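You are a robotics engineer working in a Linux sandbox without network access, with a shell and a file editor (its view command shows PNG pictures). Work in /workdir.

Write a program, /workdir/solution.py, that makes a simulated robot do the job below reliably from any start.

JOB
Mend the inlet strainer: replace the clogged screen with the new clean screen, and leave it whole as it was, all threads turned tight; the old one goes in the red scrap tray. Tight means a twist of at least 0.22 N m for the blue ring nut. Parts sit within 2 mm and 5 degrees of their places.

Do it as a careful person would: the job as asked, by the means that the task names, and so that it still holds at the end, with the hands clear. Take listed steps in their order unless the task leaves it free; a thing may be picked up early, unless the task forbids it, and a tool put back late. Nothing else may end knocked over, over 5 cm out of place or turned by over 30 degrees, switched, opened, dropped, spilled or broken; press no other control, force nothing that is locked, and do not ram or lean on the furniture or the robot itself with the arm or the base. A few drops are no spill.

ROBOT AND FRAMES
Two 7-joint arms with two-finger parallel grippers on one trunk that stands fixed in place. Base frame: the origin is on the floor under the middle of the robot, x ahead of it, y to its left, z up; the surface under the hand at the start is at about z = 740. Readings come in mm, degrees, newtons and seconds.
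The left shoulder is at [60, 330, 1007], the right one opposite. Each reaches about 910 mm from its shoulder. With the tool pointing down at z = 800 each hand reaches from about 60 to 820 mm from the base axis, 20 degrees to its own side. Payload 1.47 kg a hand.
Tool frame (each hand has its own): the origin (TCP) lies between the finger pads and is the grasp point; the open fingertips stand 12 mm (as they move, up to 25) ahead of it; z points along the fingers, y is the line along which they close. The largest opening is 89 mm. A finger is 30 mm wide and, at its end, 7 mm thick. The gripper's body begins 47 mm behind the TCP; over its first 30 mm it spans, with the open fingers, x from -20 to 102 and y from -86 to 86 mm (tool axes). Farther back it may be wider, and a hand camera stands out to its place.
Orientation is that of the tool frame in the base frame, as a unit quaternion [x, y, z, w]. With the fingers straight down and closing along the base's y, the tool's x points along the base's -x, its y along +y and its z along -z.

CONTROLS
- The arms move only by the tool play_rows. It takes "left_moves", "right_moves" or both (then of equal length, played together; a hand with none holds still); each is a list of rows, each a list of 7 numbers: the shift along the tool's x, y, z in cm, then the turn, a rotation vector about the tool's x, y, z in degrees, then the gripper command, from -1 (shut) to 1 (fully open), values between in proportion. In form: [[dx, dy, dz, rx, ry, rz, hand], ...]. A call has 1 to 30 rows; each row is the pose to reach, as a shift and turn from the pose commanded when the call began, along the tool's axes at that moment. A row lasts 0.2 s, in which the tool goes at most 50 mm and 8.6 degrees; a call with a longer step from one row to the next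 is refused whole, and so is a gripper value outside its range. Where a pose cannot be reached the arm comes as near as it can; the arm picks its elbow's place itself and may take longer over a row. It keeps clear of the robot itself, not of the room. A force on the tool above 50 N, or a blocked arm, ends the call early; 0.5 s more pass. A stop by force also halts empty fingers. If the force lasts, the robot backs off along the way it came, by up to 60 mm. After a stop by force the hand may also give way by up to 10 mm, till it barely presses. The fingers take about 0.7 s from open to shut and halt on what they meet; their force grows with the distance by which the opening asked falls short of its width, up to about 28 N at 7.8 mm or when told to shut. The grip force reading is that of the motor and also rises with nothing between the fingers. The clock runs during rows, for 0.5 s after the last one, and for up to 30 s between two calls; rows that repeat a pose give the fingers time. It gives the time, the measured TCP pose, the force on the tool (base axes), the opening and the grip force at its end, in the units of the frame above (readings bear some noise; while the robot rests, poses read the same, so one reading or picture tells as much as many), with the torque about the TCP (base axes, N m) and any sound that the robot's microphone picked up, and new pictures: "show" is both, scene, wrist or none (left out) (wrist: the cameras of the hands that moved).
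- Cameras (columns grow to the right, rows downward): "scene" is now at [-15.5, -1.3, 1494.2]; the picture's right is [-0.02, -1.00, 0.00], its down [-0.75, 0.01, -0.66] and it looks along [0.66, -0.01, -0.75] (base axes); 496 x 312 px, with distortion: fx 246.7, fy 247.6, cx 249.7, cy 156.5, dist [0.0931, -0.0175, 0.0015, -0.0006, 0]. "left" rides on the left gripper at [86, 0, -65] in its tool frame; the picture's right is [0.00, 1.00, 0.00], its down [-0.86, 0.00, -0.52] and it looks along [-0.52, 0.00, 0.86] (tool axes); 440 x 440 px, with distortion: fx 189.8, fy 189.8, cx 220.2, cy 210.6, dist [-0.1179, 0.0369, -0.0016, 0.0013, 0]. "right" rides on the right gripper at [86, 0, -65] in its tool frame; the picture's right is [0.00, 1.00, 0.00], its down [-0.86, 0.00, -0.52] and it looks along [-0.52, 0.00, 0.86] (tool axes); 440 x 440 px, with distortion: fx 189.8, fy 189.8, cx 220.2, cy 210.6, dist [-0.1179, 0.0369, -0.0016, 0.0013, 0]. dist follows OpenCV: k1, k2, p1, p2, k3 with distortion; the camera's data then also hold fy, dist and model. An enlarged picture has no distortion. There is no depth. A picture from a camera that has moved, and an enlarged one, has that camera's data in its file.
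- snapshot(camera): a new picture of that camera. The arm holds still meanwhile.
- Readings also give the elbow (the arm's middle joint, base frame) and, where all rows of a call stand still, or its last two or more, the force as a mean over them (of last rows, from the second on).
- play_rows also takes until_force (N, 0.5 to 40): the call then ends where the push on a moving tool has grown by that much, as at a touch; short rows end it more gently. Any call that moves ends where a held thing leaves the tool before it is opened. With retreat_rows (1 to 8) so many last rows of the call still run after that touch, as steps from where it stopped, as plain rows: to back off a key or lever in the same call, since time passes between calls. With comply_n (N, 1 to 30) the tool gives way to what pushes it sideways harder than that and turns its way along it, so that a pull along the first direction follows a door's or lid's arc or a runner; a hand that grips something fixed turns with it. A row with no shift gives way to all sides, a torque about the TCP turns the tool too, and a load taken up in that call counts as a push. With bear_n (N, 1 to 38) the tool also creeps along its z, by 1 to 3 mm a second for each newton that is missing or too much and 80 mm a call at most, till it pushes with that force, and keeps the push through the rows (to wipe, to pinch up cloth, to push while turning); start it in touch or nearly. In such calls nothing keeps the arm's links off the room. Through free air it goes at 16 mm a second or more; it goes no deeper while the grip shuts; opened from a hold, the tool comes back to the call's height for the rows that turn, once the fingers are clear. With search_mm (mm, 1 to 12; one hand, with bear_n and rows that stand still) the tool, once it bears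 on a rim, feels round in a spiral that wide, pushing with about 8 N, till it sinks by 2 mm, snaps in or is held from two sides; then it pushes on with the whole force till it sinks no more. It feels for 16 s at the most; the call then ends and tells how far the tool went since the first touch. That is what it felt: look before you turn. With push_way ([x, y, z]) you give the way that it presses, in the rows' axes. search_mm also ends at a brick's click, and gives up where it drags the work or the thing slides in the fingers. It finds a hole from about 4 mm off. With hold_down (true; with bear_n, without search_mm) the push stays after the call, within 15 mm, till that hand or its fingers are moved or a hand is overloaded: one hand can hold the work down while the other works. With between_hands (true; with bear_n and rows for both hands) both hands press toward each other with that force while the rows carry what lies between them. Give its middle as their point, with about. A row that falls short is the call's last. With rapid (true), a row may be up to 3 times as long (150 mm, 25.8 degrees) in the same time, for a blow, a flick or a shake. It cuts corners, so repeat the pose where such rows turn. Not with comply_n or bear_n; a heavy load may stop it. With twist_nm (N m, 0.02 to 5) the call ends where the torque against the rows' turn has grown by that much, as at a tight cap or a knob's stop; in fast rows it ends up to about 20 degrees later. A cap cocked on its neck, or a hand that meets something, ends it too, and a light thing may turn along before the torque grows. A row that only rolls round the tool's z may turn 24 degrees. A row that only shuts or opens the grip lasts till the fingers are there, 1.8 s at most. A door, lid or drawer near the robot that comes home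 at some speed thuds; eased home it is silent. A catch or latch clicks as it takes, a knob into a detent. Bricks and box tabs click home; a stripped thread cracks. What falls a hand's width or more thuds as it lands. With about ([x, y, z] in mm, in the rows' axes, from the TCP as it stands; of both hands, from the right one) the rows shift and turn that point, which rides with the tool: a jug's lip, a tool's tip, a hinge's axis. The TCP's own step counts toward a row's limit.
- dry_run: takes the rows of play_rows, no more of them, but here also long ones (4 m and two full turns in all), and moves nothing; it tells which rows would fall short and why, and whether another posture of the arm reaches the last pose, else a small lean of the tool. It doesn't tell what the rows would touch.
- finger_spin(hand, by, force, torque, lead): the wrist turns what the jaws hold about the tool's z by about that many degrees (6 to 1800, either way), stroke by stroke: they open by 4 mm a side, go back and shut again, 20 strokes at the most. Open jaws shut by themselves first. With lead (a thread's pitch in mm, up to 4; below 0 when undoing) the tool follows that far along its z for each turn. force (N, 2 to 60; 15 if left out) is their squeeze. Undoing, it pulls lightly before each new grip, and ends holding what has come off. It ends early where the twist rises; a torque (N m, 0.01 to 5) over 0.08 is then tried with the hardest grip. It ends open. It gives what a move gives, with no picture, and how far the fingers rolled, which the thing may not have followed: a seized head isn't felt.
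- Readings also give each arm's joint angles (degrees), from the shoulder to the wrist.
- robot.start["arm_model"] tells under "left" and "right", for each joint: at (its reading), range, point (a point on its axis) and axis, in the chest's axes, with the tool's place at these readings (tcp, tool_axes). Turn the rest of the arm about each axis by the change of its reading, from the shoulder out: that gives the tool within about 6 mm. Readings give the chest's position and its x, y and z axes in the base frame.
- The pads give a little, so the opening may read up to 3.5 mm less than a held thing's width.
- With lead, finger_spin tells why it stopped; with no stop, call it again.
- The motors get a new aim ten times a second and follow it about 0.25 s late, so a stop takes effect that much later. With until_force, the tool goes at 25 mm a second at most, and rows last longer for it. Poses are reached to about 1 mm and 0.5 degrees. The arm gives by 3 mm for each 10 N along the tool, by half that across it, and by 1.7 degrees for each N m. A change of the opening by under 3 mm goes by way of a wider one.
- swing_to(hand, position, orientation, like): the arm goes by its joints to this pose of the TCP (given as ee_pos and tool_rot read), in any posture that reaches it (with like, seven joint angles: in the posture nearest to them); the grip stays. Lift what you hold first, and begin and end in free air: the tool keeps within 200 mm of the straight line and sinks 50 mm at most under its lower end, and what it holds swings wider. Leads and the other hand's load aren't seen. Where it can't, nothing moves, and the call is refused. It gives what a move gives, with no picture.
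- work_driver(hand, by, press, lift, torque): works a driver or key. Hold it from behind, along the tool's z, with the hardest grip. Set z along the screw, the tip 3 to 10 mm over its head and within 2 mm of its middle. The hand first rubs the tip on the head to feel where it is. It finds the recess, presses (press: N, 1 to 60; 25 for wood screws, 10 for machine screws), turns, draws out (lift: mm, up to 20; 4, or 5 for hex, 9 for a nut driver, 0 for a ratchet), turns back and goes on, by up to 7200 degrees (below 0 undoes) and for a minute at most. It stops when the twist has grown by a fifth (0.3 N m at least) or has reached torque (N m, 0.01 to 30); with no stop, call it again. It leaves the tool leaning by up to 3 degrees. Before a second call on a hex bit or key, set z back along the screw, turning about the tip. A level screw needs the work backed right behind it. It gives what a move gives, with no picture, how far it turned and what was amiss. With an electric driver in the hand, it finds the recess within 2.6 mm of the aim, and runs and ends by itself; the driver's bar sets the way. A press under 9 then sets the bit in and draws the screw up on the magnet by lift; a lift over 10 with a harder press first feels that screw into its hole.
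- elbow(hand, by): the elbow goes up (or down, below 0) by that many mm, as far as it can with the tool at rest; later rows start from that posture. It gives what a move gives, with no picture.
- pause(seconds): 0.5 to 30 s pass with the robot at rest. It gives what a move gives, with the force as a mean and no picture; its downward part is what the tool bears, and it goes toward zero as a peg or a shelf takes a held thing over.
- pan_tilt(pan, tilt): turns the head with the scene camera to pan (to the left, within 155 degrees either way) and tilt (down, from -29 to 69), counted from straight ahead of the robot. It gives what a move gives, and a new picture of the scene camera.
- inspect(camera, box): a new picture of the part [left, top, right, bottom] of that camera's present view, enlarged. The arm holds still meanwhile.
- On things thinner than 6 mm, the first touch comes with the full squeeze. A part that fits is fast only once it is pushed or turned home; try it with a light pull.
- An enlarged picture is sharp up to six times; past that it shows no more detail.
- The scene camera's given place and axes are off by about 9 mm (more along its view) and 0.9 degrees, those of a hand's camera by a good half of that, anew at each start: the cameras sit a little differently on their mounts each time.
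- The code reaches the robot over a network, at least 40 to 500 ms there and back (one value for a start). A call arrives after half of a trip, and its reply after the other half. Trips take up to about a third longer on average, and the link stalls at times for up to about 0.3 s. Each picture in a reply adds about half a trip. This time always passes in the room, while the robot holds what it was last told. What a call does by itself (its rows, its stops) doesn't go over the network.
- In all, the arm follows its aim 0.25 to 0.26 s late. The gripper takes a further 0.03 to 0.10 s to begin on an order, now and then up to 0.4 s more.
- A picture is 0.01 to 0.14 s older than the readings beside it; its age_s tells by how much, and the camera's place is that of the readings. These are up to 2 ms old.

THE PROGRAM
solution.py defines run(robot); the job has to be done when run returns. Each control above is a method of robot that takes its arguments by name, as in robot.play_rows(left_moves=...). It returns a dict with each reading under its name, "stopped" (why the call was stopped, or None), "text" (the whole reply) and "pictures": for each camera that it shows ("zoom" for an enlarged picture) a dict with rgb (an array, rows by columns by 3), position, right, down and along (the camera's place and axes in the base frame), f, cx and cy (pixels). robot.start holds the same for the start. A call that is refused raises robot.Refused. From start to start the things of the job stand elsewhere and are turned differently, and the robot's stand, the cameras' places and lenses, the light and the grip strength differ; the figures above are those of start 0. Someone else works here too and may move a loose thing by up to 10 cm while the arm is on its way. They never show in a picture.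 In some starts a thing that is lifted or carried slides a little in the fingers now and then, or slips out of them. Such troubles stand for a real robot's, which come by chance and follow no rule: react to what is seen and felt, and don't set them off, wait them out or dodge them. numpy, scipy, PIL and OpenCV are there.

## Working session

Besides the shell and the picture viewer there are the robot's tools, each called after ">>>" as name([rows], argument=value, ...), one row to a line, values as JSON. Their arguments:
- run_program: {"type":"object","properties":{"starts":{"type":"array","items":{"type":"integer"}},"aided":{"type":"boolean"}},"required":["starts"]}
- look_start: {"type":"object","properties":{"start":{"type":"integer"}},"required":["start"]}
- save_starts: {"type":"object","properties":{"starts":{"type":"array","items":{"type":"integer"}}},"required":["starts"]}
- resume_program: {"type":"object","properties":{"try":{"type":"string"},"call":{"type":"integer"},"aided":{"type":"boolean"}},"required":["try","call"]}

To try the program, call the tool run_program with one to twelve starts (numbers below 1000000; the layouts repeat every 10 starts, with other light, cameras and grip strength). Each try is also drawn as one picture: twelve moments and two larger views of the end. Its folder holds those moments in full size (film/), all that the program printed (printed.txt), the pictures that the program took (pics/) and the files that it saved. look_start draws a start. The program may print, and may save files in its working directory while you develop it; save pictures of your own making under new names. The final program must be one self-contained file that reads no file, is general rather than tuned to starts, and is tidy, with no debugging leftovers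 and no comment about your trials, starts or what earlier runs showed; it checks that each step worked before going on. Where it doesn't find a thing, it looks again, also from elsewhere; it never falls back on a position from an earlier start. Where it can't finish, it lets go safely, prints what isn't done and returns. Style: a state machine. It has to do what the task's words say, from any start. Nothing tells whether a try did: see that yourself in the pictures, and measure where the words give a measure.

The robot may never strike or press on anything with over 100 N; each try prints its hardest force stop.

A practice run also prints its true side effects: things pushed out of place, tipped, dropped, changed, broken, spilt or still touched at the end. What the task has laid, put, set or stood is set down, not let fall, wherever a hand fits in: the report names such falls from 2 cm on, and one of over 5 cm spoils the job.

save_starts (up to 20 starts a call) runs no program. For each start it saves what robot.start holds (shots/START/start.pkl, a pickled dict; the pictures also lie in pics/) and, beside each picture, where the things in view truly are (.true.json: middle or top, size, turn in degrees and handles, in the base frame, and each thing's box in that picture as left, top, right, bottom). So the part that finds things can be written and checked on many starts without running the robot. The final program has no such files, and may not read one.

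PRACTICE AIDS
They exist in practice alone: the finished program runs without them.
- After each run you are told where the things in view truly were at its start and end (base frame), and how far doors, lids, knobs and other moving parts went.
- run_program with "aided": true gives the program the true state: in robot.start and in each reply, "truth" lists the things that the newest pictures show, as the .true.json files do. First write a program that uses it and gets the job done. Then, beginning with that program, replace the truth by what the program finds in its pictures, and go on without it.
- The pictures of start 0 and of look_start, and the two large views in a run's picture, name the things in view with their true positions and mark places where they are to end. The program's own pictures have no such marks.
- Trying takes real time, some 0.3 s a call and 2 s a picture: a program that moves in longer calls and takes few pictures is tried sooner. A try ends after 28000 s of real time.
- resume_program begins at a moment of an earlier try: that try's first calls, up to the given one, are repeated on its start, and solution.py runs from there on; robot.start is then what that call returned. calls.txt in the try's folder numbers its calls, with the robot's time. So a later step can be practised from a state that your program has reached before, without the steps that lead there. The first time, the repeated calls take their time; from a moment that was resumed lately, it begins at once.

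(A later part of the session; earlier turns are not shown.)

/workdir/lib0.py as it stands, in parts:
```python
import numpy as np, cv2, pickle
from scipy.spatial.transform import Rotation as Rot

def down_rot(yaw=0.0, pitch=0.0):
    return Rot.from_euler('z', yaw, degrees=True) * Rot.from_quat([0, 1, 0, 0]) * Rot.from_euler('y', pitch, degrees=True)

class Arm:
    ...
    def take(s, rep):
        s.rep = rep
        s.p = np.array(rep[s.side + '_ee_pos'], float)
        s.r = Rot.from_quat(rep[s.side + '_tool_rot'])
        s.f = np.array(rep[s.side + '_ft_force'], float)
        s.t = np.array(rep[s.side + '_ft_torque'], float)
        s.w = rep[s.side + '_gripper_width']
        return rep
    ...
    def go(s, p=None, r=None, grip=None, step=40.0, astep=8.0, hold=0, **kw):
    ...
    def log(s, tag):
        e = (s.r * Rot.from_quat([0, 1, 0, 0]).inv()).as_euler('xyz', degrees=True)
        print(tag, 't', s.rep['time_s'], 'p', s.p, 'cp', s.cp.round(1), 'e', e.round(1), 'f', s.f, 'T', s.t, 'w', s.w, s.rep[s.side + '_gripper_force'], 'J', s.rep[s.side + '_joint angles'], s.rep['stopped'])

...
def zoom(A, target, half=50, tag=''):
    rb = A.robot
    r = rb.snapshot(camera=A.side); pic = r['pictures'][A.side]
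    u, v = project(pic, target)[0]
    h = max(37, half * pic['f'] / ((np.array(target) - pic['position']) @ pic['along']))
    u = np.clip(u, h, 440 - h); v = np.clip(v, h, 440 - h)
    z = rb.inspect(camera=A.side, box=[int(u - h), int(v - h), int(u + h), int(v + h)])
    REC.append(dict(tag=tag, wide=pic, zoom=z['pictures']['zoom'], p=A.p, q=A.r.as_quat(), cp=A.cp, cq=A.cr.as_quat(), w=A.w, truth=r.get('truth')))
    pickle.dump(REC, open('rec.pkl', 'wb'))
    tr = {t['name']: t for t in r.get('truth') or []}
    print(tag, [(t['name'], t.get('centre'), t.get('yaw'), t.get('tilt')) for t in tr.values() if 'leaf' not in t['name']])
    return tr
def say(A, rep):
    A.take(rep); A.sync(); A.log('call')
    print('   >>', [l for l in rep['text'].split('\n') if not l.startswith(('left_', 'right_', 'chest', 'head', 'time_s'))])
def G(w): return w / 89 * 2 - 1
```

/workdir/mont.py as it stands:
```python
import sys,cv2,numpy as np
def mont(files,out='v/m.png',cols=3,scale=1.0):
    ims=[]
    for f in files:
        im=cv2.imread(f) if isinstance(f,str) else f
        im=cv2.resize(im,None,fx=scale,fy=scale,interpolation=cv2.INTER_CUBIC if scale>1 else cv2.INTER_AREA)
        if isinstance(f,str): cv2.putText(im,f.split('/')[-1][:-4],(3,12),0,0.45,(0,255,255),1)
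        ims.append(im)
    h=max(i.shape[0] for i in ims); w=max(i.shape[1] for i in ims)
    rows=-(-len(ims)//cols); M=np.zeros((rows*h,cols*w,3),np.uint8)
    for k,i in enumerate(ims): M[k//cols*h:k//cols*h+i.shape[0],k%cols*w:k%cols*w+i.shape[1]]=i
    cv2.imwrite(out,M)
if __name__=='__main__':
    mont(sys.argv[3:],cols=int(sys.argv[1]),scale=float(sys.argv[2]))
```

View /workdir/v/m.png

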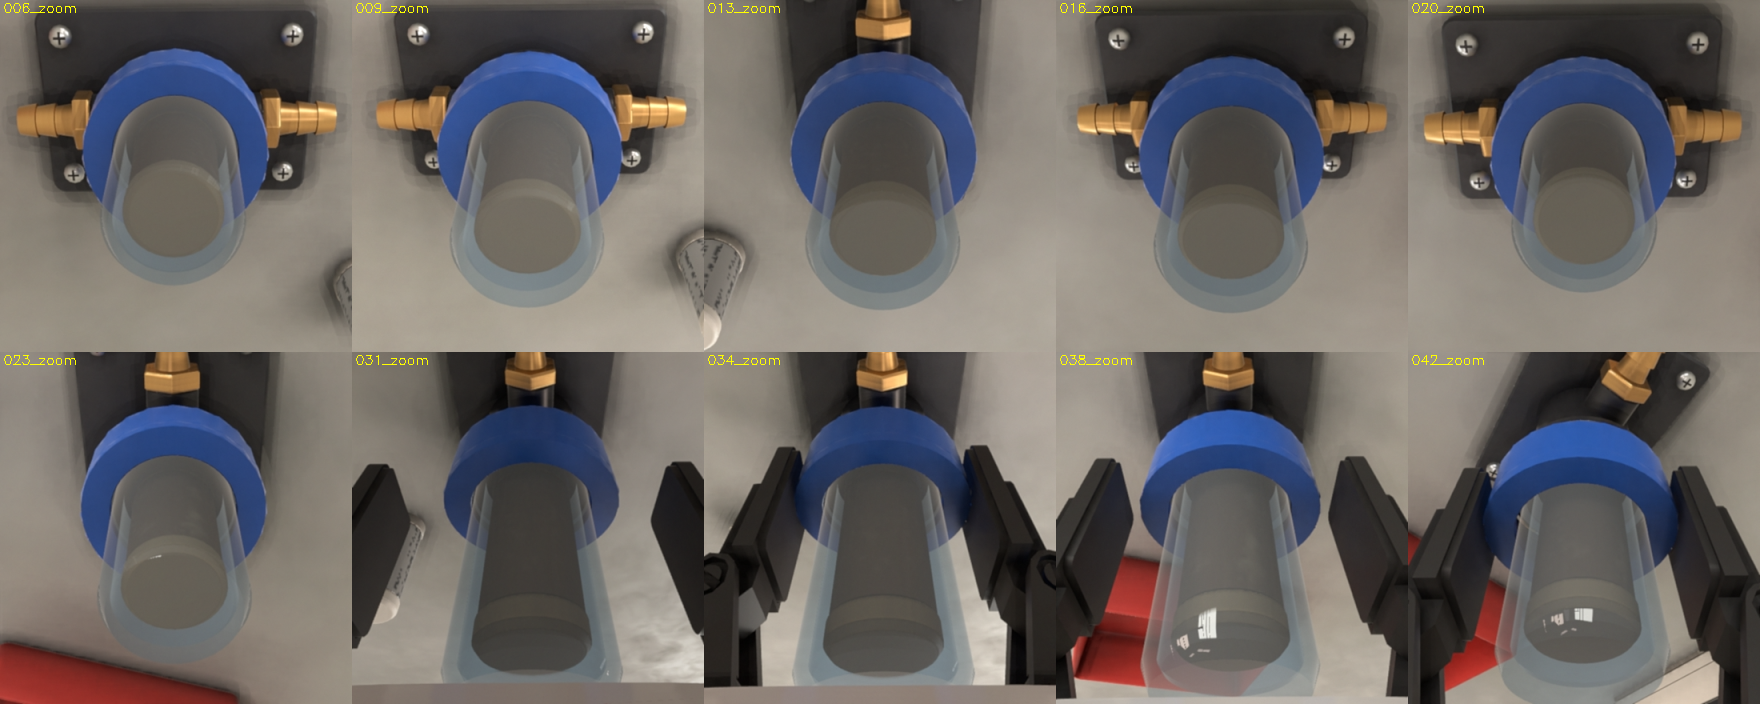

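```bash
cd /workdir; python3 - <<'E'
import pickle,numpy as np
from scipy.spatial.transform import Rotation as Rot
np.set_printoptions(precision=2,suppress=True,linewidth=150)
for r in pickle.load(open('runs/003_start2/rec.pkl','rb')):
    R=Rot.from_quat(r['q']);p=r['zoom']
    M=R.inv()*Rot.from_matrix(np.c_[p['right'],p['down'],p['along']])*Rot.from_euler('z',-90,degrees=True)
    print(r['tag'],r['p'],r['cp'],R.inv().apply(p['position']-r['p']),p['position']-r['p']-R.apply([86,0,-65]),M.as_euler('xyz',degrees=True),p['position']-r['wide']['position'],p['f'],p['cx'],p['cy'])
E
cat lib0.py > solution.py; cat >> solution.py <<'E'
def exact(L,p,r=None):
    p=np.array(p,float); L.go(p,r)
    for i in range(2):
        if np.linalg.norm(L.p-p)>0.6: L.go(L.cp+p-L.p)
def run(robot):
    L = Arm(robot, 'left'); L.grip=-1
    S = np.array([600,160,0.])
    Z = lambda z, S=S: S + [0, 0, z]
    N = np.array([480,230,0.]); D=np.array([480,110,0.])
    L.go(Z(885), step=10); zoom(L, L.p-[0,0,10], 55, 'nut up')
    L.go(Z(885,N), down_rot(200)); L.go(Z(790,N), down_rot(90)); L.go(Z(750,N), until_force=4, step=3); zoom(L, L.p-[0,0,10], 55, 'nut down')
    L.go(grip=1); L.go(Z(880,N)); zoom(L, Z(750,N), 55, 'nut parked')
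    exact(L,Z(880)); zoom(L, Z(800), 55, 'dome on')
    L.go(grip=G(60)); exact(L,Z(825)); L.go(grip=-1); zoom(L, Z(810), 55, 'dome held')
    L.go(Z(835), step=2); L.go(Z(890), step=10); zoom(L, L.p-[0,0,10], 55, 'dome up')
    L.go(Z(890,D)); L.go(Z(795,D)); L.go(Z(770,D), until_force=4, step=3); zoom(L, L.p-[0,0,10], 55, 'dome down')
    L.go(grip=G(60)); L.go(Z(880,D)); zoom(L, Z(770,D), 55, 'dome parked')
    exact(L,Z(880)); zoom(L, Z(800), 55, 'screen on')
    exact(L,Z(828)); L.go(grip=-1); zoom(L, Z(810), 55, 'screen held')
    for z in (830,832,834,838,844): L.go(Z(z))
    L.go(Z(870)); zoom(L, L.p-[0,0,30], 55, 'screen up')
    T=np.array([557,-11,0.])
    L.go(Z(870,T)); L.go(Z(800,T)); L.go(Z(770,T), until_force=4, step=3); zoom(L, L.p-[0,0,10], 55, 'screen down')
    L.go(grip=G(60)); L.go(Z(880,T)); zoom(L, Z(770,T), 80, 'screen parked')
    L.go(Z(880)); exact(L,Z(840)); zoom(L, Z(786), 35, 'body')
    L.go(Z(840), down_rot(180)); zoom(L, Z(786), 35, 'body')
    L.go(Z(830)+[45,-20,0], down_rot(160,-25)); zoom(L, Z(786), 35, 'body')
    L.go(Z(880), down_rot(90))
E
```

```text
cal0 [599.8 163.3 932.1] [600. 160. 930.] [ 86.9   0.3 -65.1] [-0.9  0.3  0.1] [  0.07 -31.07   0.01] [0. 0. 0.] 849.5 235.0 337.9
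cal0 [601.6 163.1 879.9] [600. 160. 880.] [ 87.1   0.2 -65.2] [-1.1  0.2  0.2] [  0.05 -31.06   0.03] [-0.1  0.   0.1] 666.6 235.8 236.5
cal90 [599.2 158.9 879.8] [600. 160. 880.] [ 85.7    0.27 -65.4 ] [-0.28  0.3   0.4 ] [ -0.17 -31.11   0.17] [0.1 0.1 0. ] 673.1 226.7 230.9
cal180 [599.4 158.8 880.7] [600. 160. 880.] [ 85.55  -0.39 -64.74] [-0.46  0.38 -0.26] [ -0.05 -31.2    0.24] [-0.1  0.1 -0.2] 667.7 224.8 241.9
cal180 [598.6 161.1 928.2] [600. 160. 930.] [ 85.8  -0.5 -65.7] [-0.2  0.5  0.7] [ -0.11 -31.23   0.07] [0.2 0.2 0.3] 831.5 216.6 344.3
cal270 [599.8 161.1 879.8] [600. 160. 880.] [ 86.6   -0.61 -65.  ] [-0.61  0.6   0.  ] [  0.14 -31.23   0.06] [0. 0. 0.] 673.6 219.1 231.1
at nut [600.4 160.  800.6] [600. 160. 802.] [ 85.9   0.6 -65.7] [-0.6  0.1  0.7] [ -0.06 -31.13   0.05] [0.  0.1 0.1] 378.5 223.7 70.7
nut held [600.2 160.2 801.6] [600. 160. 802.] [ 86.     0.78 -64.8 ] [-0.78  0.   -0.2 ] [ -0.08 -31.13   0.06] [0. 0. 0.] 380.6 224.9 72.1
spun [600.1 160.  804.7] [600.1 160.  804.7] [ 86.41  -0.58 -65.24] [-0.57  0.42  0.24] [  0.12 -31.07   0.04] [0. 0. 0.] 391.9 219.1 76.3
spun [599.9 159.3 813. ] [599.9 159.3 813. ] [ 87.14  -0.22 -65.33] [-0.75  0.89  0.33] [  0.02 -31.07   0.05] [ 0.   0.  -0.1] 424.5 217.5 93.1
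```

>>> resume_program(try="003_start2", call=35, aided=true)

```text
start 2: the program ran to its end; ended at 189 s after 78 calls; force stops 0; side effects: none; picture: runs/004_start2/film.png
truly, at the start (base frame, mm): clean screen middle [681.0, 241.0, 765.0], turned 104.0 degrees; clear strainer dome middle [600.0, 160.0, 815.0], turned -90.0 degrees; blue ring nut middle [600.0, 160.0, 787.0], turned -90.0 degrees; clogged screen middle [600.0, 160.0, 811.0], turned -90.0 degrees; red scrap tray top [557.0, -11.0, 744.0], turned -109.0 degrees; red scrap tray middle [557.0, -11.0, 757.0], turned -109.0 degrees
truly, at the end (base frame, mm): clean screen middle [681.0, 241.0, 765.0], turned 104.0 degrees; clear strainer dome middle [480.0, 110.0, 769.0], turned -90.0 degrees; blue ring nut middle [481.0, 229.0, 749.0], turned 96.0 degrees; clogged screen middle [556.0, -12.0, 769.0], turned -90.0 degrees; red scrap tray top [558.0, -11.0, 744.0], turned -109.0 degrees; red scrap tray middle [558.0, -11.0, 757.0], turned -109.0 degrees; strainer leaflet middle [887.0, 111.0, 873.0], turned -97.0 degrees
.] e [-0.2  0.  90.3] f [-0.8  0.5 -0.6] T [-0.02  0.04 -0.07] w 60.5 0.1 J [164.8, -61.6, -101.0, 86.5, -60.8, 82.0, -23.2] None
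screen parked [('clean screen', [681.0, 241.0, 765.0], 104.0, 0), ('clear strainer dome', [480.0, 110.0, 769.0], -90.0, 0), ('blue ring nut', [481.0, 229.0, 749.0], 96.0, 0), ('clogged screen', [556.0, -12.0, 769.0], -90.0, 0), ('red scrap tray', [558.0, -11.0, 757.0], -109.0, 0)]
go t 174.0 p [602.8 158.8 880.5] cp [600. 160. 880.] e [ 0.   0.  90.3] f [ 0.3  0.6 -0.2] T [ 0.   -0.03  0.  ] w 60.5 0.1 J [141.1, -60.3, -97.6, 95.9, -60.8, 80.5, -37.2] None
go t 175.2 p [602.  158.5 840.5] cp [600. 160. 840.] e [ 0.   0.  90.2] f [-0.4 -0.7 -0.5] T [ 0.01 -0.01  0.  ] w 60.5 0.1 J [141.6, -62.7, -100.9, 98.0, -63.7, 76.7, -35.9] None
go t 176.2 p [599.5 161.9 840.3] cp [598.  161.5 839.5] e [-0.2  0.  90.3] f [-0.5  0.3  0.1] T [ 0.02 -0.03 -0.02] w 60.5 0.0 J [140.6, -62.5, -100.6, 99.0, -63.8, 76.4, -35.8] None
go t 177.2 p [598.7 160.3 838.8] cp [598.5 159.6 839.2] e [-0.2  0.  90.3] f [-0.2  0.7 -0.8] T [ 0.02 -0.02  0.05] w 60.5 0.1 J [140.9, -62.6, -100.8, 99.0, -63.9, 76.4, -35.6] None
body [('clean screen', [681.0, 241.0, 765.0], 104.0, 0), ('clear strainer dome', [480.0, 110.0, 769.0], -90.0, 0), ('blue ring nut', [481.0, 229.0, 749.0], 96.0, 0), ('clogged screen', [556.0, -12.0, 769.0], -90.0, 0), ('red scrap tray', [558.0, -11.0, 757.0], -109.0, 0)]
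go t 181.3 p [600.2 159.6 840.4] cp [600. 160. 840.] e [  -0.2   -0.3 -179.9] f [ 0.   0.2 -0.1] T [ 0.    0.03 -0.01] w 60.5 0.2 J [144.1, -53.5, -109.3, 99.1, -54.2, 69.5, 50.0] None
body [('clean screen', [681.0, 241.0, 765.0], 104.0, 0), ('clear strainer dome', [480.0, 110.0, 769.0], -90.0, 0), ('blue ring nut', [481.0, 229.0, 749.0], 96.0, 0), ('clogged screen', [556.0, -12.0, 769.0], -90.0, 0), ('red scrap tray', [558.0, -11.0, 757.0], -109.0, 0)]
go t 184.7 p [639.5 142.3 831.4] cp [645. 140. 830.] e [ -0.3 -21.8 162.3] f [0.1 0.6 0.4] T [ 0.02  0.02 -0.01] w 60.5 0.0 J [175.2, -81.5, -92.4, 41.6, -75.2, 115.4, 21.1] None
body [('clean screen', [681.0, 241.0, 765.0], 104.0, 0), ('clear strainer dome', [480.0, 110.0, 769.0], -90.0, 0), ('blue ring nut', [481.0, 229.0, 749.0], 96.0, 0), ('clogged screen', [556.0, -12.0, 769.0], -90.0, 0), ('red scrap tray', [558.0, -11.0, 757.0], -109.0, 0)]
go t 189.2 p [591.8 160.4 877.5] cp [600. 160. 880.] e [-2.9  0.5 92.4] f [-0.6  0.9  0.8] T [ 0.02  0.   -0.02] w 60.5 0.1 J [138.5, -83.5, -78.5, 100.9, -83.7, 98.2, -27.2] None
```

```bash
cd /workdir; grep '^go' runs/004_start2/printed.txt | sed 's/ T \[[^]]*\]//; s/J \[[^]]*\]//' | head -38; python3 mont.py 5 0.85 runs/004_start2/pics/*zoom.png; ls runs/004_start2/pics/*zoom.png | wc -l
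```

```text
go t 102.0 p [600.2 160.7 886.4] cp [600. 160. 885.] e [ -0.2   0.1 -60.8] f [-0.5 -1.3  0. ] w 58.2 25.9  None
go t 106.3 p [479.3 229.3 886.9] cp [480. 230. 885.] e [-2.000e-01 -1.000e-01 -1.597e+02] f [-0.1 -0.1 -0.4] w 58.0 25.1  None
go t 109.9 p [479.2 229.7 790.5] cp [480. 230. 790.] e [-0.2  0.  90.3] f [-0.2  0.4  0.7] w 58.0 25.5  None
go t 112.9 p [480.6 228.8 764.3] cp [480.6 228.8 764.3] e [-0.2  0.  90.3] f [ 0.3 -0.4  0.4] w 58.0 25.7  stopped in row 11 (left hand): the force on the tool changed by as much as was asked; the commanded pose now lies on the row's line, as far along as the tool got
go t 115.3 p [480.7 228.9 764.3] cp [480.6 228.8 764.3] e [-0.2  0.  90.3] f [ 0.7  0.3 -1.1] w 88.9 0.0  None
go t 116.7 p [478.6 229.5 878.4] cp [480. 230. 880.] e [-0.2  0.  90.3] f [-0.4  1.3  0.5] w 88.9 0.2  None
go t 119.3 p [601.2 160.6 877.8] cp [600. 160. 880.] e [-0.  -0.2 90.2] f [-0.6 -0.9 -0.3] w 88.9 0.0  None
go t 120.3 p [600.2 158.9 881.2] cp [598.8 159.4 882.2] e [-0.2  0.  90.3] f [ 0.3  0.4 -0.6] w 88.9 0.1  None
go t 121.4 p [599.9 161.5 879.8] cp [598.6 160.5 881. ] e [-0.2  0.  90.3] f [-0.3 -0.1  0.2] w 88.9 0.2  None
go t 123.6 p [599.9 161.4 879.8] cp [598.6 160.5 881. ] e [-0.2  0.  90.3] f [-0.1 -0.4  0.4] w 60.3 0.1  None
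go t 124.8 p [598.9 158.9 824.9] cp [600. 160. 825.] e [-0.  -0.2 90.2] f [ 0.4 -0.4 -0.3] w 60.3 0.0  None
go t 125.8 p [599.9 160.7 825.1] cp [601.1 161.1 825.1] e [-0.2  0.  90.3] f [ 0.4 -0.1 -0.1] w 60.3 0.0  None
go t 126.8 p [599.9 160.6 825.1] cp [601.2 160.4 825. ] e [-0.2  0.  90.3] f [-0.2 -0.5  0.4] w 60.3 0.0  None
go t 128.7 p [599.9 160.6 825. ] cp [601.2 160.4 825. ] e [-0.2  0.  90.3] f [-0.4  0.3  0.5] w 38.2 26.3  None
go t 131.7 p [599.  160.6 834.6] cp [600. 160. 835.] e [-0.2  0.  90.3] f [0.2 0.4 0.2] w 38.2 25.5  None
go t 133.7 p [600.4 160.7 891.2] cp [600. 160. 890.] e [-0.2  0.  90.3] f [0.4 0.5 0.1] w 38.2 25.2  None
go t 136.1 p [481.8 107.9 891.6] cp [480. 110. 890.] e [-0.2  0.  90.4] f [ 0.6  0.5 -0.6] w 38.2 26.0  None
go t 137.8 p [480.2 111.2 794.4] cp [480. 110. 795.] e [-0.2  0.  90.2] f [ 0.3 -0.6  0.7] w 38.2 26.6  None
go t 140.3 p [479.7 110.9 779.2] cp [479.7 110.9 779.2] e [-0.2  0.  90.3] f [-0.6  0.   0.7] w 38.2 25.8  stopped in row 8 (left hand): the force on the tool changed by as much as was asked; the commanded pose now lies on the row's line, as far along as the tool got
go t 142.4 p [479.8 111.1 779.2] cp [479.7 110.9 779.2] e [-0.2  0.  90.3] f [ 0.2 -0.4  0.1] w 59.8 0.1  None
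go t 143.8 p [480.8 110.3 879.6] cp [480. 110. 880.] e [-0.1  0.1 90.3] f [ 0.4 -0.2  0.1] w 59.8 0.1  None
go t 146.2 p [603.4 159.8 879.2] cp [600. 160. 880.] e [ 0.1  0.1 90.2] f [ 1.   0.8 -0.4] w 59.8 0.0  None
go t 147.2 p [598.7 160.6 879. ] cp [596.6 160.2 880.8] e [-0.2  0.  90.3] f [-0.6  0.1  0.2] w 59.8 0.1  None
go t 148.3 p [598.8 160.6 880.2] cp [597.9 159.6 881.8] e [-0.2  0.  90.3] f [0.4 0.5 0. ] w 59.8 0.2  None
go t 150.3 p [599.6 157.6 828.4] cp [600. 160. 828.] e [-0.  -0.2 90.2] f [-0.5 -0.2  0.3] w 59.8 0.1  None
go t 151.3 p [599.4 161.4 827.6] cp [600.4 162.4 827.6] e [ 0.   0.  90.3] f [ 0.2 -0.5  0.2] w 59.8 0.0  None
go t 152.3 p [599.3 160.1 828. ] cp [601. 161. 828.] e [-0.2  0.  90.3] f [-0.1 -0.6  0.6] w 59.8 0.0  None
go t 153.7 p [600.2 160.4 827.9] cp [601. 161. 828.] e [-0.2  0.  90.3] f [-0.6 -0.5 -0.2] w 26.3 25.7  None
go t 155.6 p [599.4 160.  829.7] cp [600. 160. 830.] e [-0.2 -0.1 90.4] f [ 1.8  1.  -0.2] w 26.3 25.7  None
go t 156.7 p [599.9 159.8 831.7] cp [600. 160. 832.] e [-0.1 -0.1 90.3] f [ 1.2  2.5 -0.8] w 26.3 25.7  None
go t 157.8 p [599.5 159.3 834.1] cp [600. 160. 834.] e [-0.2  0.  90.2] f [ 0.  -0.5 -0.1] w 26.3 25.9  None
go t 158.8 p [600.5 159.7 838.3] cp [600. 160. 838.] e [ 0.   0.  90.3] f [0.4 0.4 0.2] w 26.3 26.2  None
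go t 159.8 p [600.5 159.9 844.8] cp [600. 160. 844.] e [-0.2  0.  90.3] f [ 0.9 -0.4  0.1] w 26.3 25.9  None
go t 161.0 p [599.3 158.6 870.9] cp [600. 160. 870.] e [-0.2  0.  90.3] f [ 0.4  0.7 -0.2] w 26.3 25.6  None
go t 163.8 p [556.5 -12.1 869.9] cp [557. -11. 870.] e [ 0.   0.  90.3] f [-0.4 -0.8 -0.3] w 26.3 26.1  None
go t 165.0 p [555.5 -12.2 799.5] cp [557. -11. 800.] e [-0.2  0.  90.2] f [ 0.1 -0.5 -0.1] w 26.3 25.5  None
go t 167.4 p [555.6 -11.4 785.7] cp [555.6 -11.4 785.7] e [-0.2  0.  90.3] f [ 0.1 -0.5 -1.2] w 26.3 26.5  stopped in row 8 (left hand): the force on the tool changed by as much as was asked; the commanded pose now lies on the row's line, as far along as the tool got
go t 169.6 p [555.7 -11.3 785.7] cp [555.6 -11.4 785.7] e [-0.2  0.  90.3] f [-0.7  0.2 -0.8] w 60.5 0.0  None
17
```

View /workdir/v/m.png

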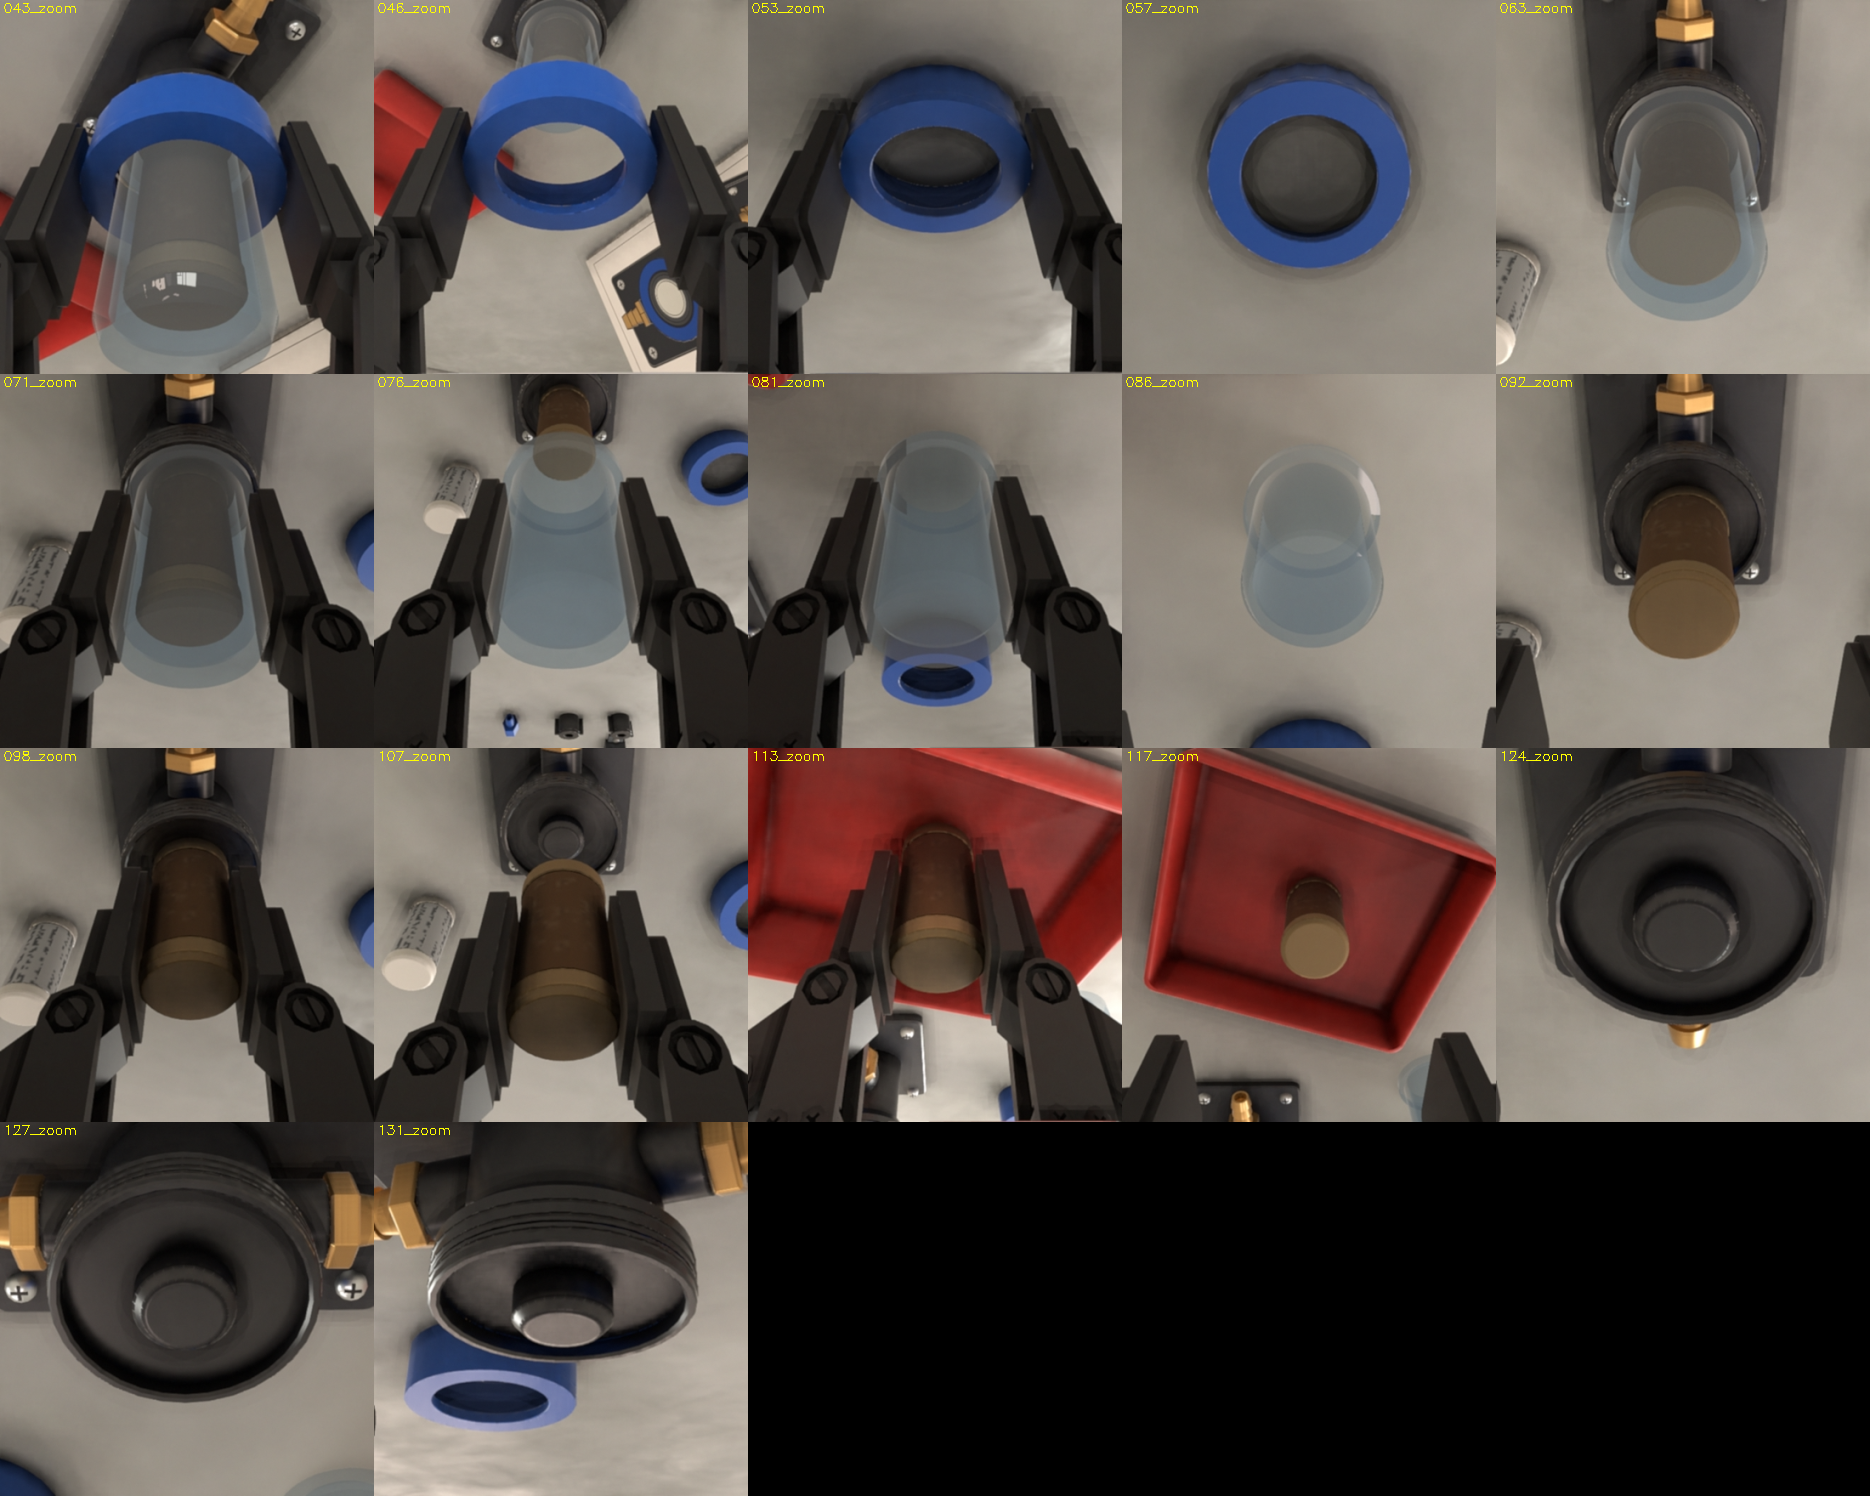

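```bash
cd /workdir; tail -3 runs/004_start2/calls.txt; python3 - <<'E'
import re
s=open('lib0.py').read()
s=s.replace("""print(tag, 't', s.rep['time_s'], 'p', s.p, 'cp', s.cp.round(1), 'e', e.round(1), 'f', s.f, 'T', s.t, 'w', s.w, s.rep[s.side + '_gripper_force'], 'J', s.rep[s.side + '_joint angles'], s.rep['stopped'])""",
"""print(tag, s.rep['time_s'], s.p, 'cp', s.cp.round(1), 'e', e.round(1), 'f', s.f, 'Tz', s.t[2], 'w', s.w, (s.rep['stopped'] or '')[:130])""")
s=s.replace("import numpy as np, cv2, pickle","import numpy as np, cv2, pickle\nnp.set_printoptions(suppress=True)")
s=s.replace("print(tag, [(t['name'], t.get","print(tag, [(t['name'][:7], t.get")
open('lib0.py','w').write(s)
E
cat lib0.py > solution.py; cat >> solution.py <<'E'
def run(robot):
    L = Arm(robot, 'left'); L.grip=G(60)
    S = np.array([600,160,0.])
    Z = lambda z, S=S: S + [0, 0, z]
    N = np.array([481,229,0.]); D=np.array([480,110,0.]); C=np.array([681,241,0.])
    say(L, robot.swing_to(hand='left', position=[560,160,920], orientation=list(down_rot(45).as_quat()), like=[20,20,0,100,0,60,-110]));print(L.rep['left_joint angles'])
    L.go(Z(870,C)); zoom(L, Z(780,C), 40, 'clean')
    L.go(Z(795,C)); L.go(Z(782,C),step=3); L.go(grip=-1); 
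    L.go(Z(850,C), step=20);  zoom(L, L.p-[0,0,17], 40, 'clean up')
    L.go(Z(850)); L.go(Z(842),step=2); L.go(Z(822), until_force=4, step=1.5); zoom(L, L.p-[0,0,17], 40, 'clean down')
    say(L, robot.play_rows(left_moves=[[0,0,0,0,0,0,-1]]*5, bear_n=10))
    L.go(grip=G(60)); L.go(Z(880)); zoom(L, Z(810), 40, 'clean seated')
    L.go(Z(880,D)); L.go(Z(795,D)); L.go(Z(780,D),step=3); L.go(grip=-1); L.go(Z(895,D),step=20); zoom(L, L.p-[0,0,10], 45, 'dome up')
    L.go(Z(895)); L.go(Z(880),step=3); L.go(Z(835), until_force=4, step=4); L.go(Z(820), until_force=4, step=1.5); zoom(L, L.p-[0,0,10], 45, 'dome down')
    say(L, robot.play_rows(left_moves=[[0,0,0,0,0,0,-1]]*5, bear_n=10))
    L.go(grip=G(80)); L.go(Z(880)); zoom(L, Z(810), 45, 'dome seated')
    L.go(Z(880,N)); L.go(Z(780,N)); L.go(Z(762,N),step=3); L.go(grip=-1); L.go(Z(885,N),step=20); zoom(L, L.p-[0,0,10], 45, 'nut up')
    L.go(Z(885)); L.go(Z(870),step=3); L.go(Z(840), until_force=4, step=2); L.go(Z(815), until_force=4, step=4); L.go(Z(800), until_force=4, step=1.5); zoom(L, L.p-[0,0,10], 45, 'nut down')
    say(L, robot.play_rows(left_moves=[[0,0,0,0,0,0,-1]]*5, bear_n=6))
    say(L, robot.finger_spin(hand='left', by=1080, force=30, lead=3, torque=0.35)); zoom(L, Z(796), 55, 'spun')
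    L.go(grip=1); L.go(Z(900))
E
```

```text
111 185.1 s snapshot
112 185.5 s inspect
113 189.2 s play_rows
```

>>> resume_program(try="004_start2", call=113, aided=true)

```text
start 2: the program ran to its end; ended at 327 s after 58 calls; force stops 0; side effects: none; picture: runs/005_start2/film.png
truly, at the start (base frame, mm): clean screen middle [681.0, 241.0, 765.0], turned 104.0 degrees; clear strainer dome middle [600.0, 160.0, 815.0], turned -90.0 degrees; blue ring nut middle [600.0, 160.0, 787.0], turned -90.0 degrees; clogged screen middle [600.0, 160.0, 811.0], turned -90.0 degrees; red scrap tray top [557.0, -11.0, 744.0], turned -109.0 degrees; red scrap tray middle [557.0, -11.0, 757.0], turned -109.0 degrees
truly, at the end (base frame, mm): clean screen middle [600.0, 160.0, 811.0], turned 103.0 degrees; clear strainer dome middle [599.0, 160.0, 815.0], turned -90.0 degrees; blue ring nut middle [600.0, 160.0, 787.0], turned 60.0 degrees; clogged screen middle [556.0, -11.0, 769.0], turned -90.0 degrees; red scrap tray top [558.0, -11.0, 744.0], turned -109.0 degrees; red scrap tray middle [558.0, -11.0, 757.0], turned -109.0 degrees; strainer leaflet middle [887.0, 111.0, 873.0], turned -97.0 degrees
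81. 229. 880.] e [ 0.1  0.1 45. ] f [ 0.6 -0.3  0.1] Tz -0.02 w 79.9 
go 243.9 [479.7 230.8 772.6] cp [481. 229. 780.] e [ 0.2  0.2 45. ] f [ 0.1 -0.7  0.6] Tz 0.0 w 79.9 
go 246.0 [478.8 229.6 756.6] cp [481. 229. 762.] e [ 0.2  0.2 45. ] f [ 0.4  0.3 -0.2] Tz -0.04 w 79.9 
go 248.0 [479.8 229.2 761.5] cp [481. 229. 762.] e [-0.  -0.1 45. ] f [-2.  -0.4 10.3] Tz 0.03 w 58.3 
go 250.2 [478.2 227.8 880.7] cp [481. 229. 885.] e [-0.  -0.1 45. ] f [-0.8  0.5 -0.5] Tz -0.02 w 57.9 
nut up [('clean s', [600.0, 160.0, 811.0], 103.0, 0), ('clear s', [600.0, 160.0, 815.0], -89.0, 0), ('blue ri', [478.0, 228.0, 869.0], 96.0, 0), ('clogged', [556.0, -11.0, 769.0], -90.0, 0), ('red scr', [558.0, -11.0, 757.0], -109.0, 0)]
go 252.8 [599.5 159.2 880.5] cp [600. 160. 885.] e [-0.  -0.1 45. ] f [ 0.2  0.4 -0.4] Tz 0.02 w 57.5 
go 254.6 [597.7 160.2 864.6] cp [600. 160. 870.] e [-0.  -0.1 45. ] f [-0.5  0.  -0.6] Tz 0.0 w 57.5 
go 258.4 [597.5 160.  834.1] cp [600. 160. 840.] e [-0.  -0.1 45. ] f [0.3 1.1 0.5] Tz -0.02 w 57.5 
go 260.6 [597.  160.2 811.2] cp [600. 160. 815.] e [-0.3 -0.2 45. ] f [ 2.  -0.9  2.3] Tz 0.02 w 57.5 
go 261.9 [597.3 160.2 811.2] cp [597.3 160.2 811.2] e [-0.3 -0.4 45. ] f [ 2.  -1.2  0.2] Tz 0.01 w 57.5 stopped in row 2 (left hand): the force on the tool changed by as much as was asked; the commanded pose now lies on the row's line
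nut down [('clean s', [600.0, 160.0, 811.0], 103.0, 1), ('clear s', [598.0, 160.0, 816.0], -88.0, 3), ('blue ri', [598.0, 160.0, 799.0], 99.0, 0), ('clogged', [556.0, -11.0, 769.0], -90.0, 0), ('red scr', [558.0, -11.0, 757.0], -109.0, 0)]
call 264.5 [597.3 160.  811.2] cp [597.3 160.  811.2] e [-0.3 -0.2 45. ] f [-0.6  0.5  4.8] Tz 0.01 w 57.5 
   >> ["left joints allow a turn about the tool's z of: [90.0, -330.0]"]
call 322.9 [599.9 159.7 801.5] cp [599.9 159.7 801.5] e [ 0.1  0.1 55.8] f [ 0.  -0.3  0.1] Tz 0.0 w 72.2 the twist at the wrist rose to the torque asked for
   >> ['fingers rolled: 741.0', 'strokes: 6', 'stopped: the twist at the wrist rose to the torque asked for']
spun [('clean s', [600.0, 160.0, 811.0], 103.0, 0), ('clear s', [599.0, 160.0, 815.0], -90.0, 0), ('blue ri', [600.0, 160.0, 787.0], 60.0, 0), ('clogged', [556.0, -11.0, 769.0], -90.0, 0), ('red scr', [558.0, -11.0, 757.0], -109.0, 0)]
go 325.1 [599.9 159.7 801.4] cp [599.9 159.7 801.5] e [ 0.1  0.1 55.8] f [-0.2  0.7  0.4] Tz 0.0 w 88.7 
go 326.5 [601.4 160.7 899.2] cp [600. 160. 900.] e [ 0.1  0.1 55.8] f [ 1.1  0.3 -0.9] Tz -0.01 w 88.7
```

```bash
cd /workdir; head -32 runs/005_start2/printed.txt | cut -c1-170; python3 mont.py 5 0.7 $(ls runs/005_start2/pics/*zoom.png | tail -10)
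```

```text
call 191.1 [560.  159.6 920.1] cp [560.  159.6 920.1] e [-0.1  0.1 45.1] f [-0.2 -0.3  0.8] Tz 0.01 w 60.2 
   >> []
[19.9, 13.5, -1.2, 108.0, 0.4, 58.4, -116.5]
go 193.4 [684.4 239.4 870.6] cp [681. 241. 870.] e [-0.1  0.  45.1] f [-0.2  0.1  0.4] Tz 0.01 w 60.2 
clean [('clean s', [681.0, 241.0, 765.0], 104.0, 0), ('clear s', [479.0, 110.0, 769.0], -90.0, 0), ('blue ri', [481.0, 229.0, 749.0], 91.0, 0), ('clogged', [556.0, -11.0,
go 196.3 [682.8 240.1 793.8] cp [681. 241. 795.] e [-0.1  0.  45.1] f [ 0.  -0.2  0.8] Tz 0.0 w 60.2 
go 198.1 [681.8 240.9 782.4] cp [681. 241. 782.] e [-0.1  0.  45.1] f [ 0.4 -0.1  0. ] Tz -0.01 w 60.2 
go 199.5 [681.9 240.9 782.7] cp [681. 241. 782.] e [-0.1  0.  45.1] f [ 0.1 -0.4 -0.1] Tz 0.0 w 26.1 
go 201.1 [680.4 241.7 851.8] cp [681. 241. 850.] e [-0.1  0.1 45.1] f [-1.3  0.3 -0.3] Tz 0.0 w 26.1 
clean up [('clean s', [681.0, 242.0, 835.0], 103.0, 0), ('clear s', [479.0, 110.0, 769.0], -90.0, 0), ('blue ri', [481.0, 229.0, 749.0], 91.0, 0), ('clogged', [556.0, -11
go 203.4 [600.3 162.2 853.1] cp [600. 160. 850.] e [-0.  -0.1 45.2] f [-0.4  0.3 -0.4] Tz 0.04 w 26.1 
go 205.1 [600.  161.2 842.8] cp [600. 160. 842.] e [-0.3 -0.  45.1] f [ 0.4 -0.5 -0.4] Tz 0.0 w 26.1 
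go 208.3 [599.7 160.4 828.7] cp [599.7 160.4 828.7] e [-0.1  0.  45.1] f [0.1 0.  0.4] Tz 0.02 w 26.1 stopped in row 12 (left hand): the force on the tool changed by as m
clean down [('clean s', [599.0, 160.0, 811.0], 103.0, 0), ('clear s', [479.0, 110.0, 769.0], -90.0, 0), ('blue ri', [481.0, 229.0, 749.0], 91.0, 0), ('clogged', [556.0, -
call 211.0 [600.8 159.8 828.7] cp [600.8 159.8 828.7] e [-0.3 -0.  45.1] f [-4.4  0.9 11. ] Tz 0.0 w 26.1 
   >> ["left joints allow a turn about the tool's z of: [90.0, -330.0]"]
go 212.8 [600.8 159.9 828.7] cp [600.8 159.8 828.7] e [-0.1  0.  45.1] f [ 0.5 -0.3  0.9] Tz 0.0 w 59.9 
go 214.0 [598.6 158.2 873.5] cp [600. 160. 880.] e [-0.1  0.  45.1] f [0.6 0.  0.1] Tz -0.01 w 59.9 
clean seated [('clean s', [601.0, 160.0, 811.0], 103.0, 0), ('clear s', [479.0, 110.0, 769.0], -90.0, 0), ('blue ri', [481.0, 229.0, 749.0], 91.0, 0), ('clogged', [556.0,
go 216.5 [481.7 113.1 875.4] cp [480. 110. 880.] e [-0.1 -0.1 45.1] f [-0.3  0.1 -0.5] Tz 0.02 w 59.9 
go 218.1 [480.6 112.4 789.6] cp [480. 110. 795.] e [-0.1  0.  45.1] f [ 0.2 -0.2  0.2] Tz -0.01 w 59.9 
go 220.1 [479.6 111.6 774.7] cp [480. 110. 780.] e [-0.1  0.  45.1] f [0.4 0.5 0.1] Tz -0.02 w 59.9 
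go 221.9 [479.4 111.6 774.6] cp [480. 110. 780.] e [-0.1  0.  45.1] f [ 0.6 -0.4  0.3] Tz -0.04 w 36.8 
go 224.7 [481.3 111.3 888.5] cp [480. 110. 895.] e [-0.1  0.  45.1] f [ 0.1 -1.3 -0.1] Tz -0.03 w 36.8 
dome up [('clean s', [601.0, 160.0, 811.0], 103.0, 0), ('clear s', [480.0, 110.0, 883.0], -90.0, 0), ('blue ri', [481.0, 229.0, 749.0], 91.0, 0), ('clogged', [556.0, -11.
go 227.2 [600.2 161.4 887.5] cp [600. 160. 895.] e [-0.1  0.  45.1] f [ 0.  -0.3 -0.4] Tz -0.03 w 36.8 
go 229.2 [598.9 161.3 872.5] cp [600. 160. 880.] e [-0.1  0.  45.1] f [ 0.6 -0.6  1.1] Tz 0.0 w 36.8 
go 232.3 [600.3 161.2 826.8] cp [600. 160. 835.] e [-0.1  0.  45.1] f [-0.5  0.3  0.2] Tz 0.0 w 36.8 
go 234.2 [599.3 160.5 824.6] cp [599.3 160.5 824.6] e [-0.1  0.  45.1] f [ 0.  -0.2 -0.1] Tz -0.02 w 36.8 stopped in row 5 (left hand): the force on the tool changed by a
dome down [('clean s', [600.0, 160.0, 811.0], 103.0, 0), ('clear s', [598.0, 159.0, 819.0], -90.0, 0), ('blue ri', [481.0, 229.0, 749.0], 91.0, 0), ('clogged', [556.0, -1
call 236.9 [600.6 160.9 822.9] cp [600.6 160.9 822.9] e [-0.3  0.1 45.1] f [-0.3  1.6  7.6] Tz -0.04 w 36.8 
   >> ["left joints allow a turn about the tool's z of: [90.0, -330.0]"]
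```

View /workdir/v/m.png

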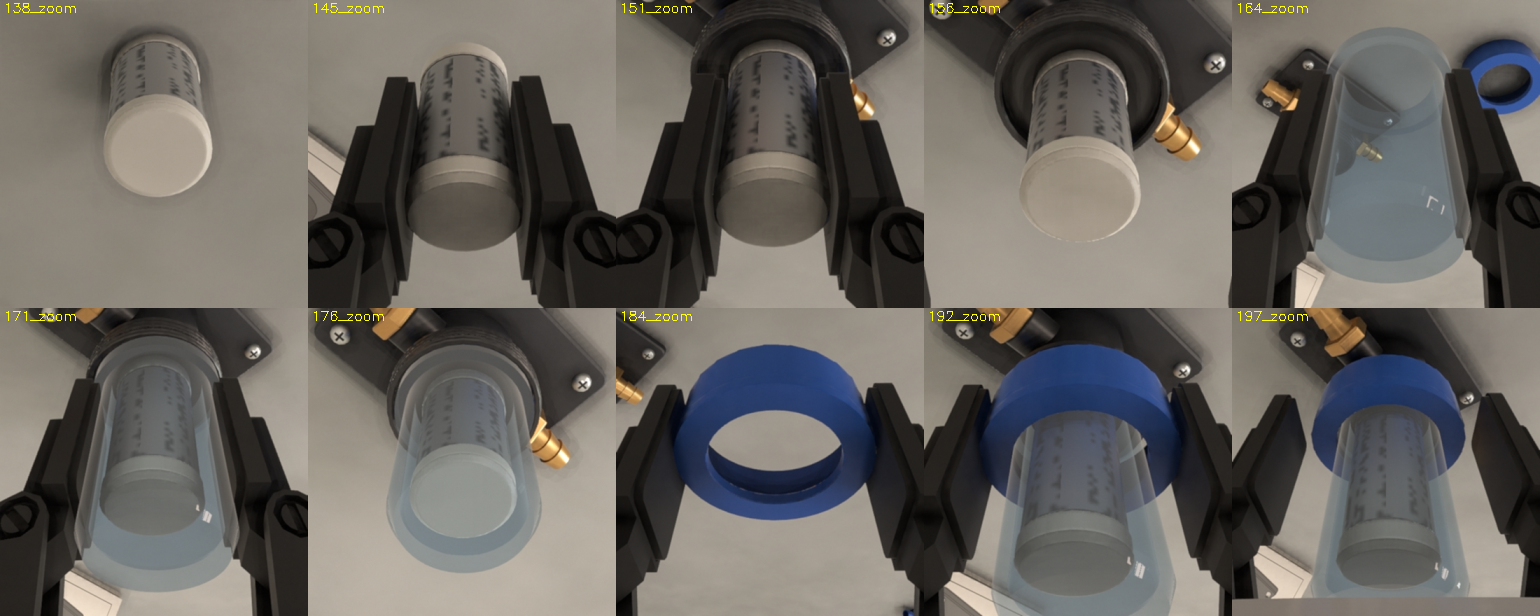

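```bash
cd /workdir; cat lib0.py > solution.py; cat >> solution.py <<'E'
def eased(L,p,r,n,hold):
    d = L.cr.inv().apply(p - L.cp); rv=(L.cr.inv() * r).as_rotvec(degrees=True)
    ks=[(lambda u:u**3*(10-15*u+6*u*u))(k/n) for k in range(1,n+1)]+[1]*hold
    rows=[[float(x) for x in (*(d*k/10),*(rv*k),1)] for k in ks]
    L.take(L.robot.play_rows(left_moves=rows)); L.cp=np.array(p,float);L.cr=r
def run(robot):
    L = Arm(robot, 'left'); R=Arm(robot,'right')
    say(R, robot.swing_to(hand='right', position=[520, -280, 1150], orientation=list(down_rot(-30).as_quat()), like=[6, 0, 0, 95, 0, 85, -140]));print(R.rep['right_joint angles'])
    r=down_rot(120)
    say(L, robot.swing_to(hand='left', position=[520,260,920], orientation=list(r.as_quat()), like=[20,20,0,100,0,60,-40]));print(L.rep['left_joint angles'])
    L.cp=np.array([520,260,920.]);L.cr=r
    for rows in ([[0,0,0,0,0,0,1]],[[0,0,-90,0,0,0,1]],[[0,0,0,0,0,-100,1],[0,0,0,0,0,170,1]]):
        d=robot.dry_run(left_moves=rows); print({k:v for k,v in d.items() if k!='pictures'})
    P=[np.array(p,float) for p in [(650,160,900),(650,160,870),(500,300,870),(500,300,790),(500,300,900),(600,0,900)]]
    for name,f in [('lin',lambda p:L.go(p)),('lin+5',lambda p:L.go(p,hold=5)),('ease10',lambda p:eased(L,p,r,13,0)),('ease10+4',lambda p:eased(L,p,r,13,4)),('ease20',lambda p:eased(L,p,r,25,0)),('swing',lambda p:L.take(robot.swing_to(hand='left',position=list(p),orientation=list(r.as_quat()),like=[20,20,0,100,0,60,-40])))]:
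        L.log=lambda t:None
        t0=L.rep['time_s'];E=[]
        for p in P: f(p);E.append(L.p-p)
        print(name,round(L.rep['time_s']-t0,1),np.round(E,1).tolist(),L.rep['left_joint angles'])
    for i in range(3):
        L.take(robot.pause(seconds=1));print(L.p,L.f)
    print(L.rep.keys())
E
```

```text
(no output)
```

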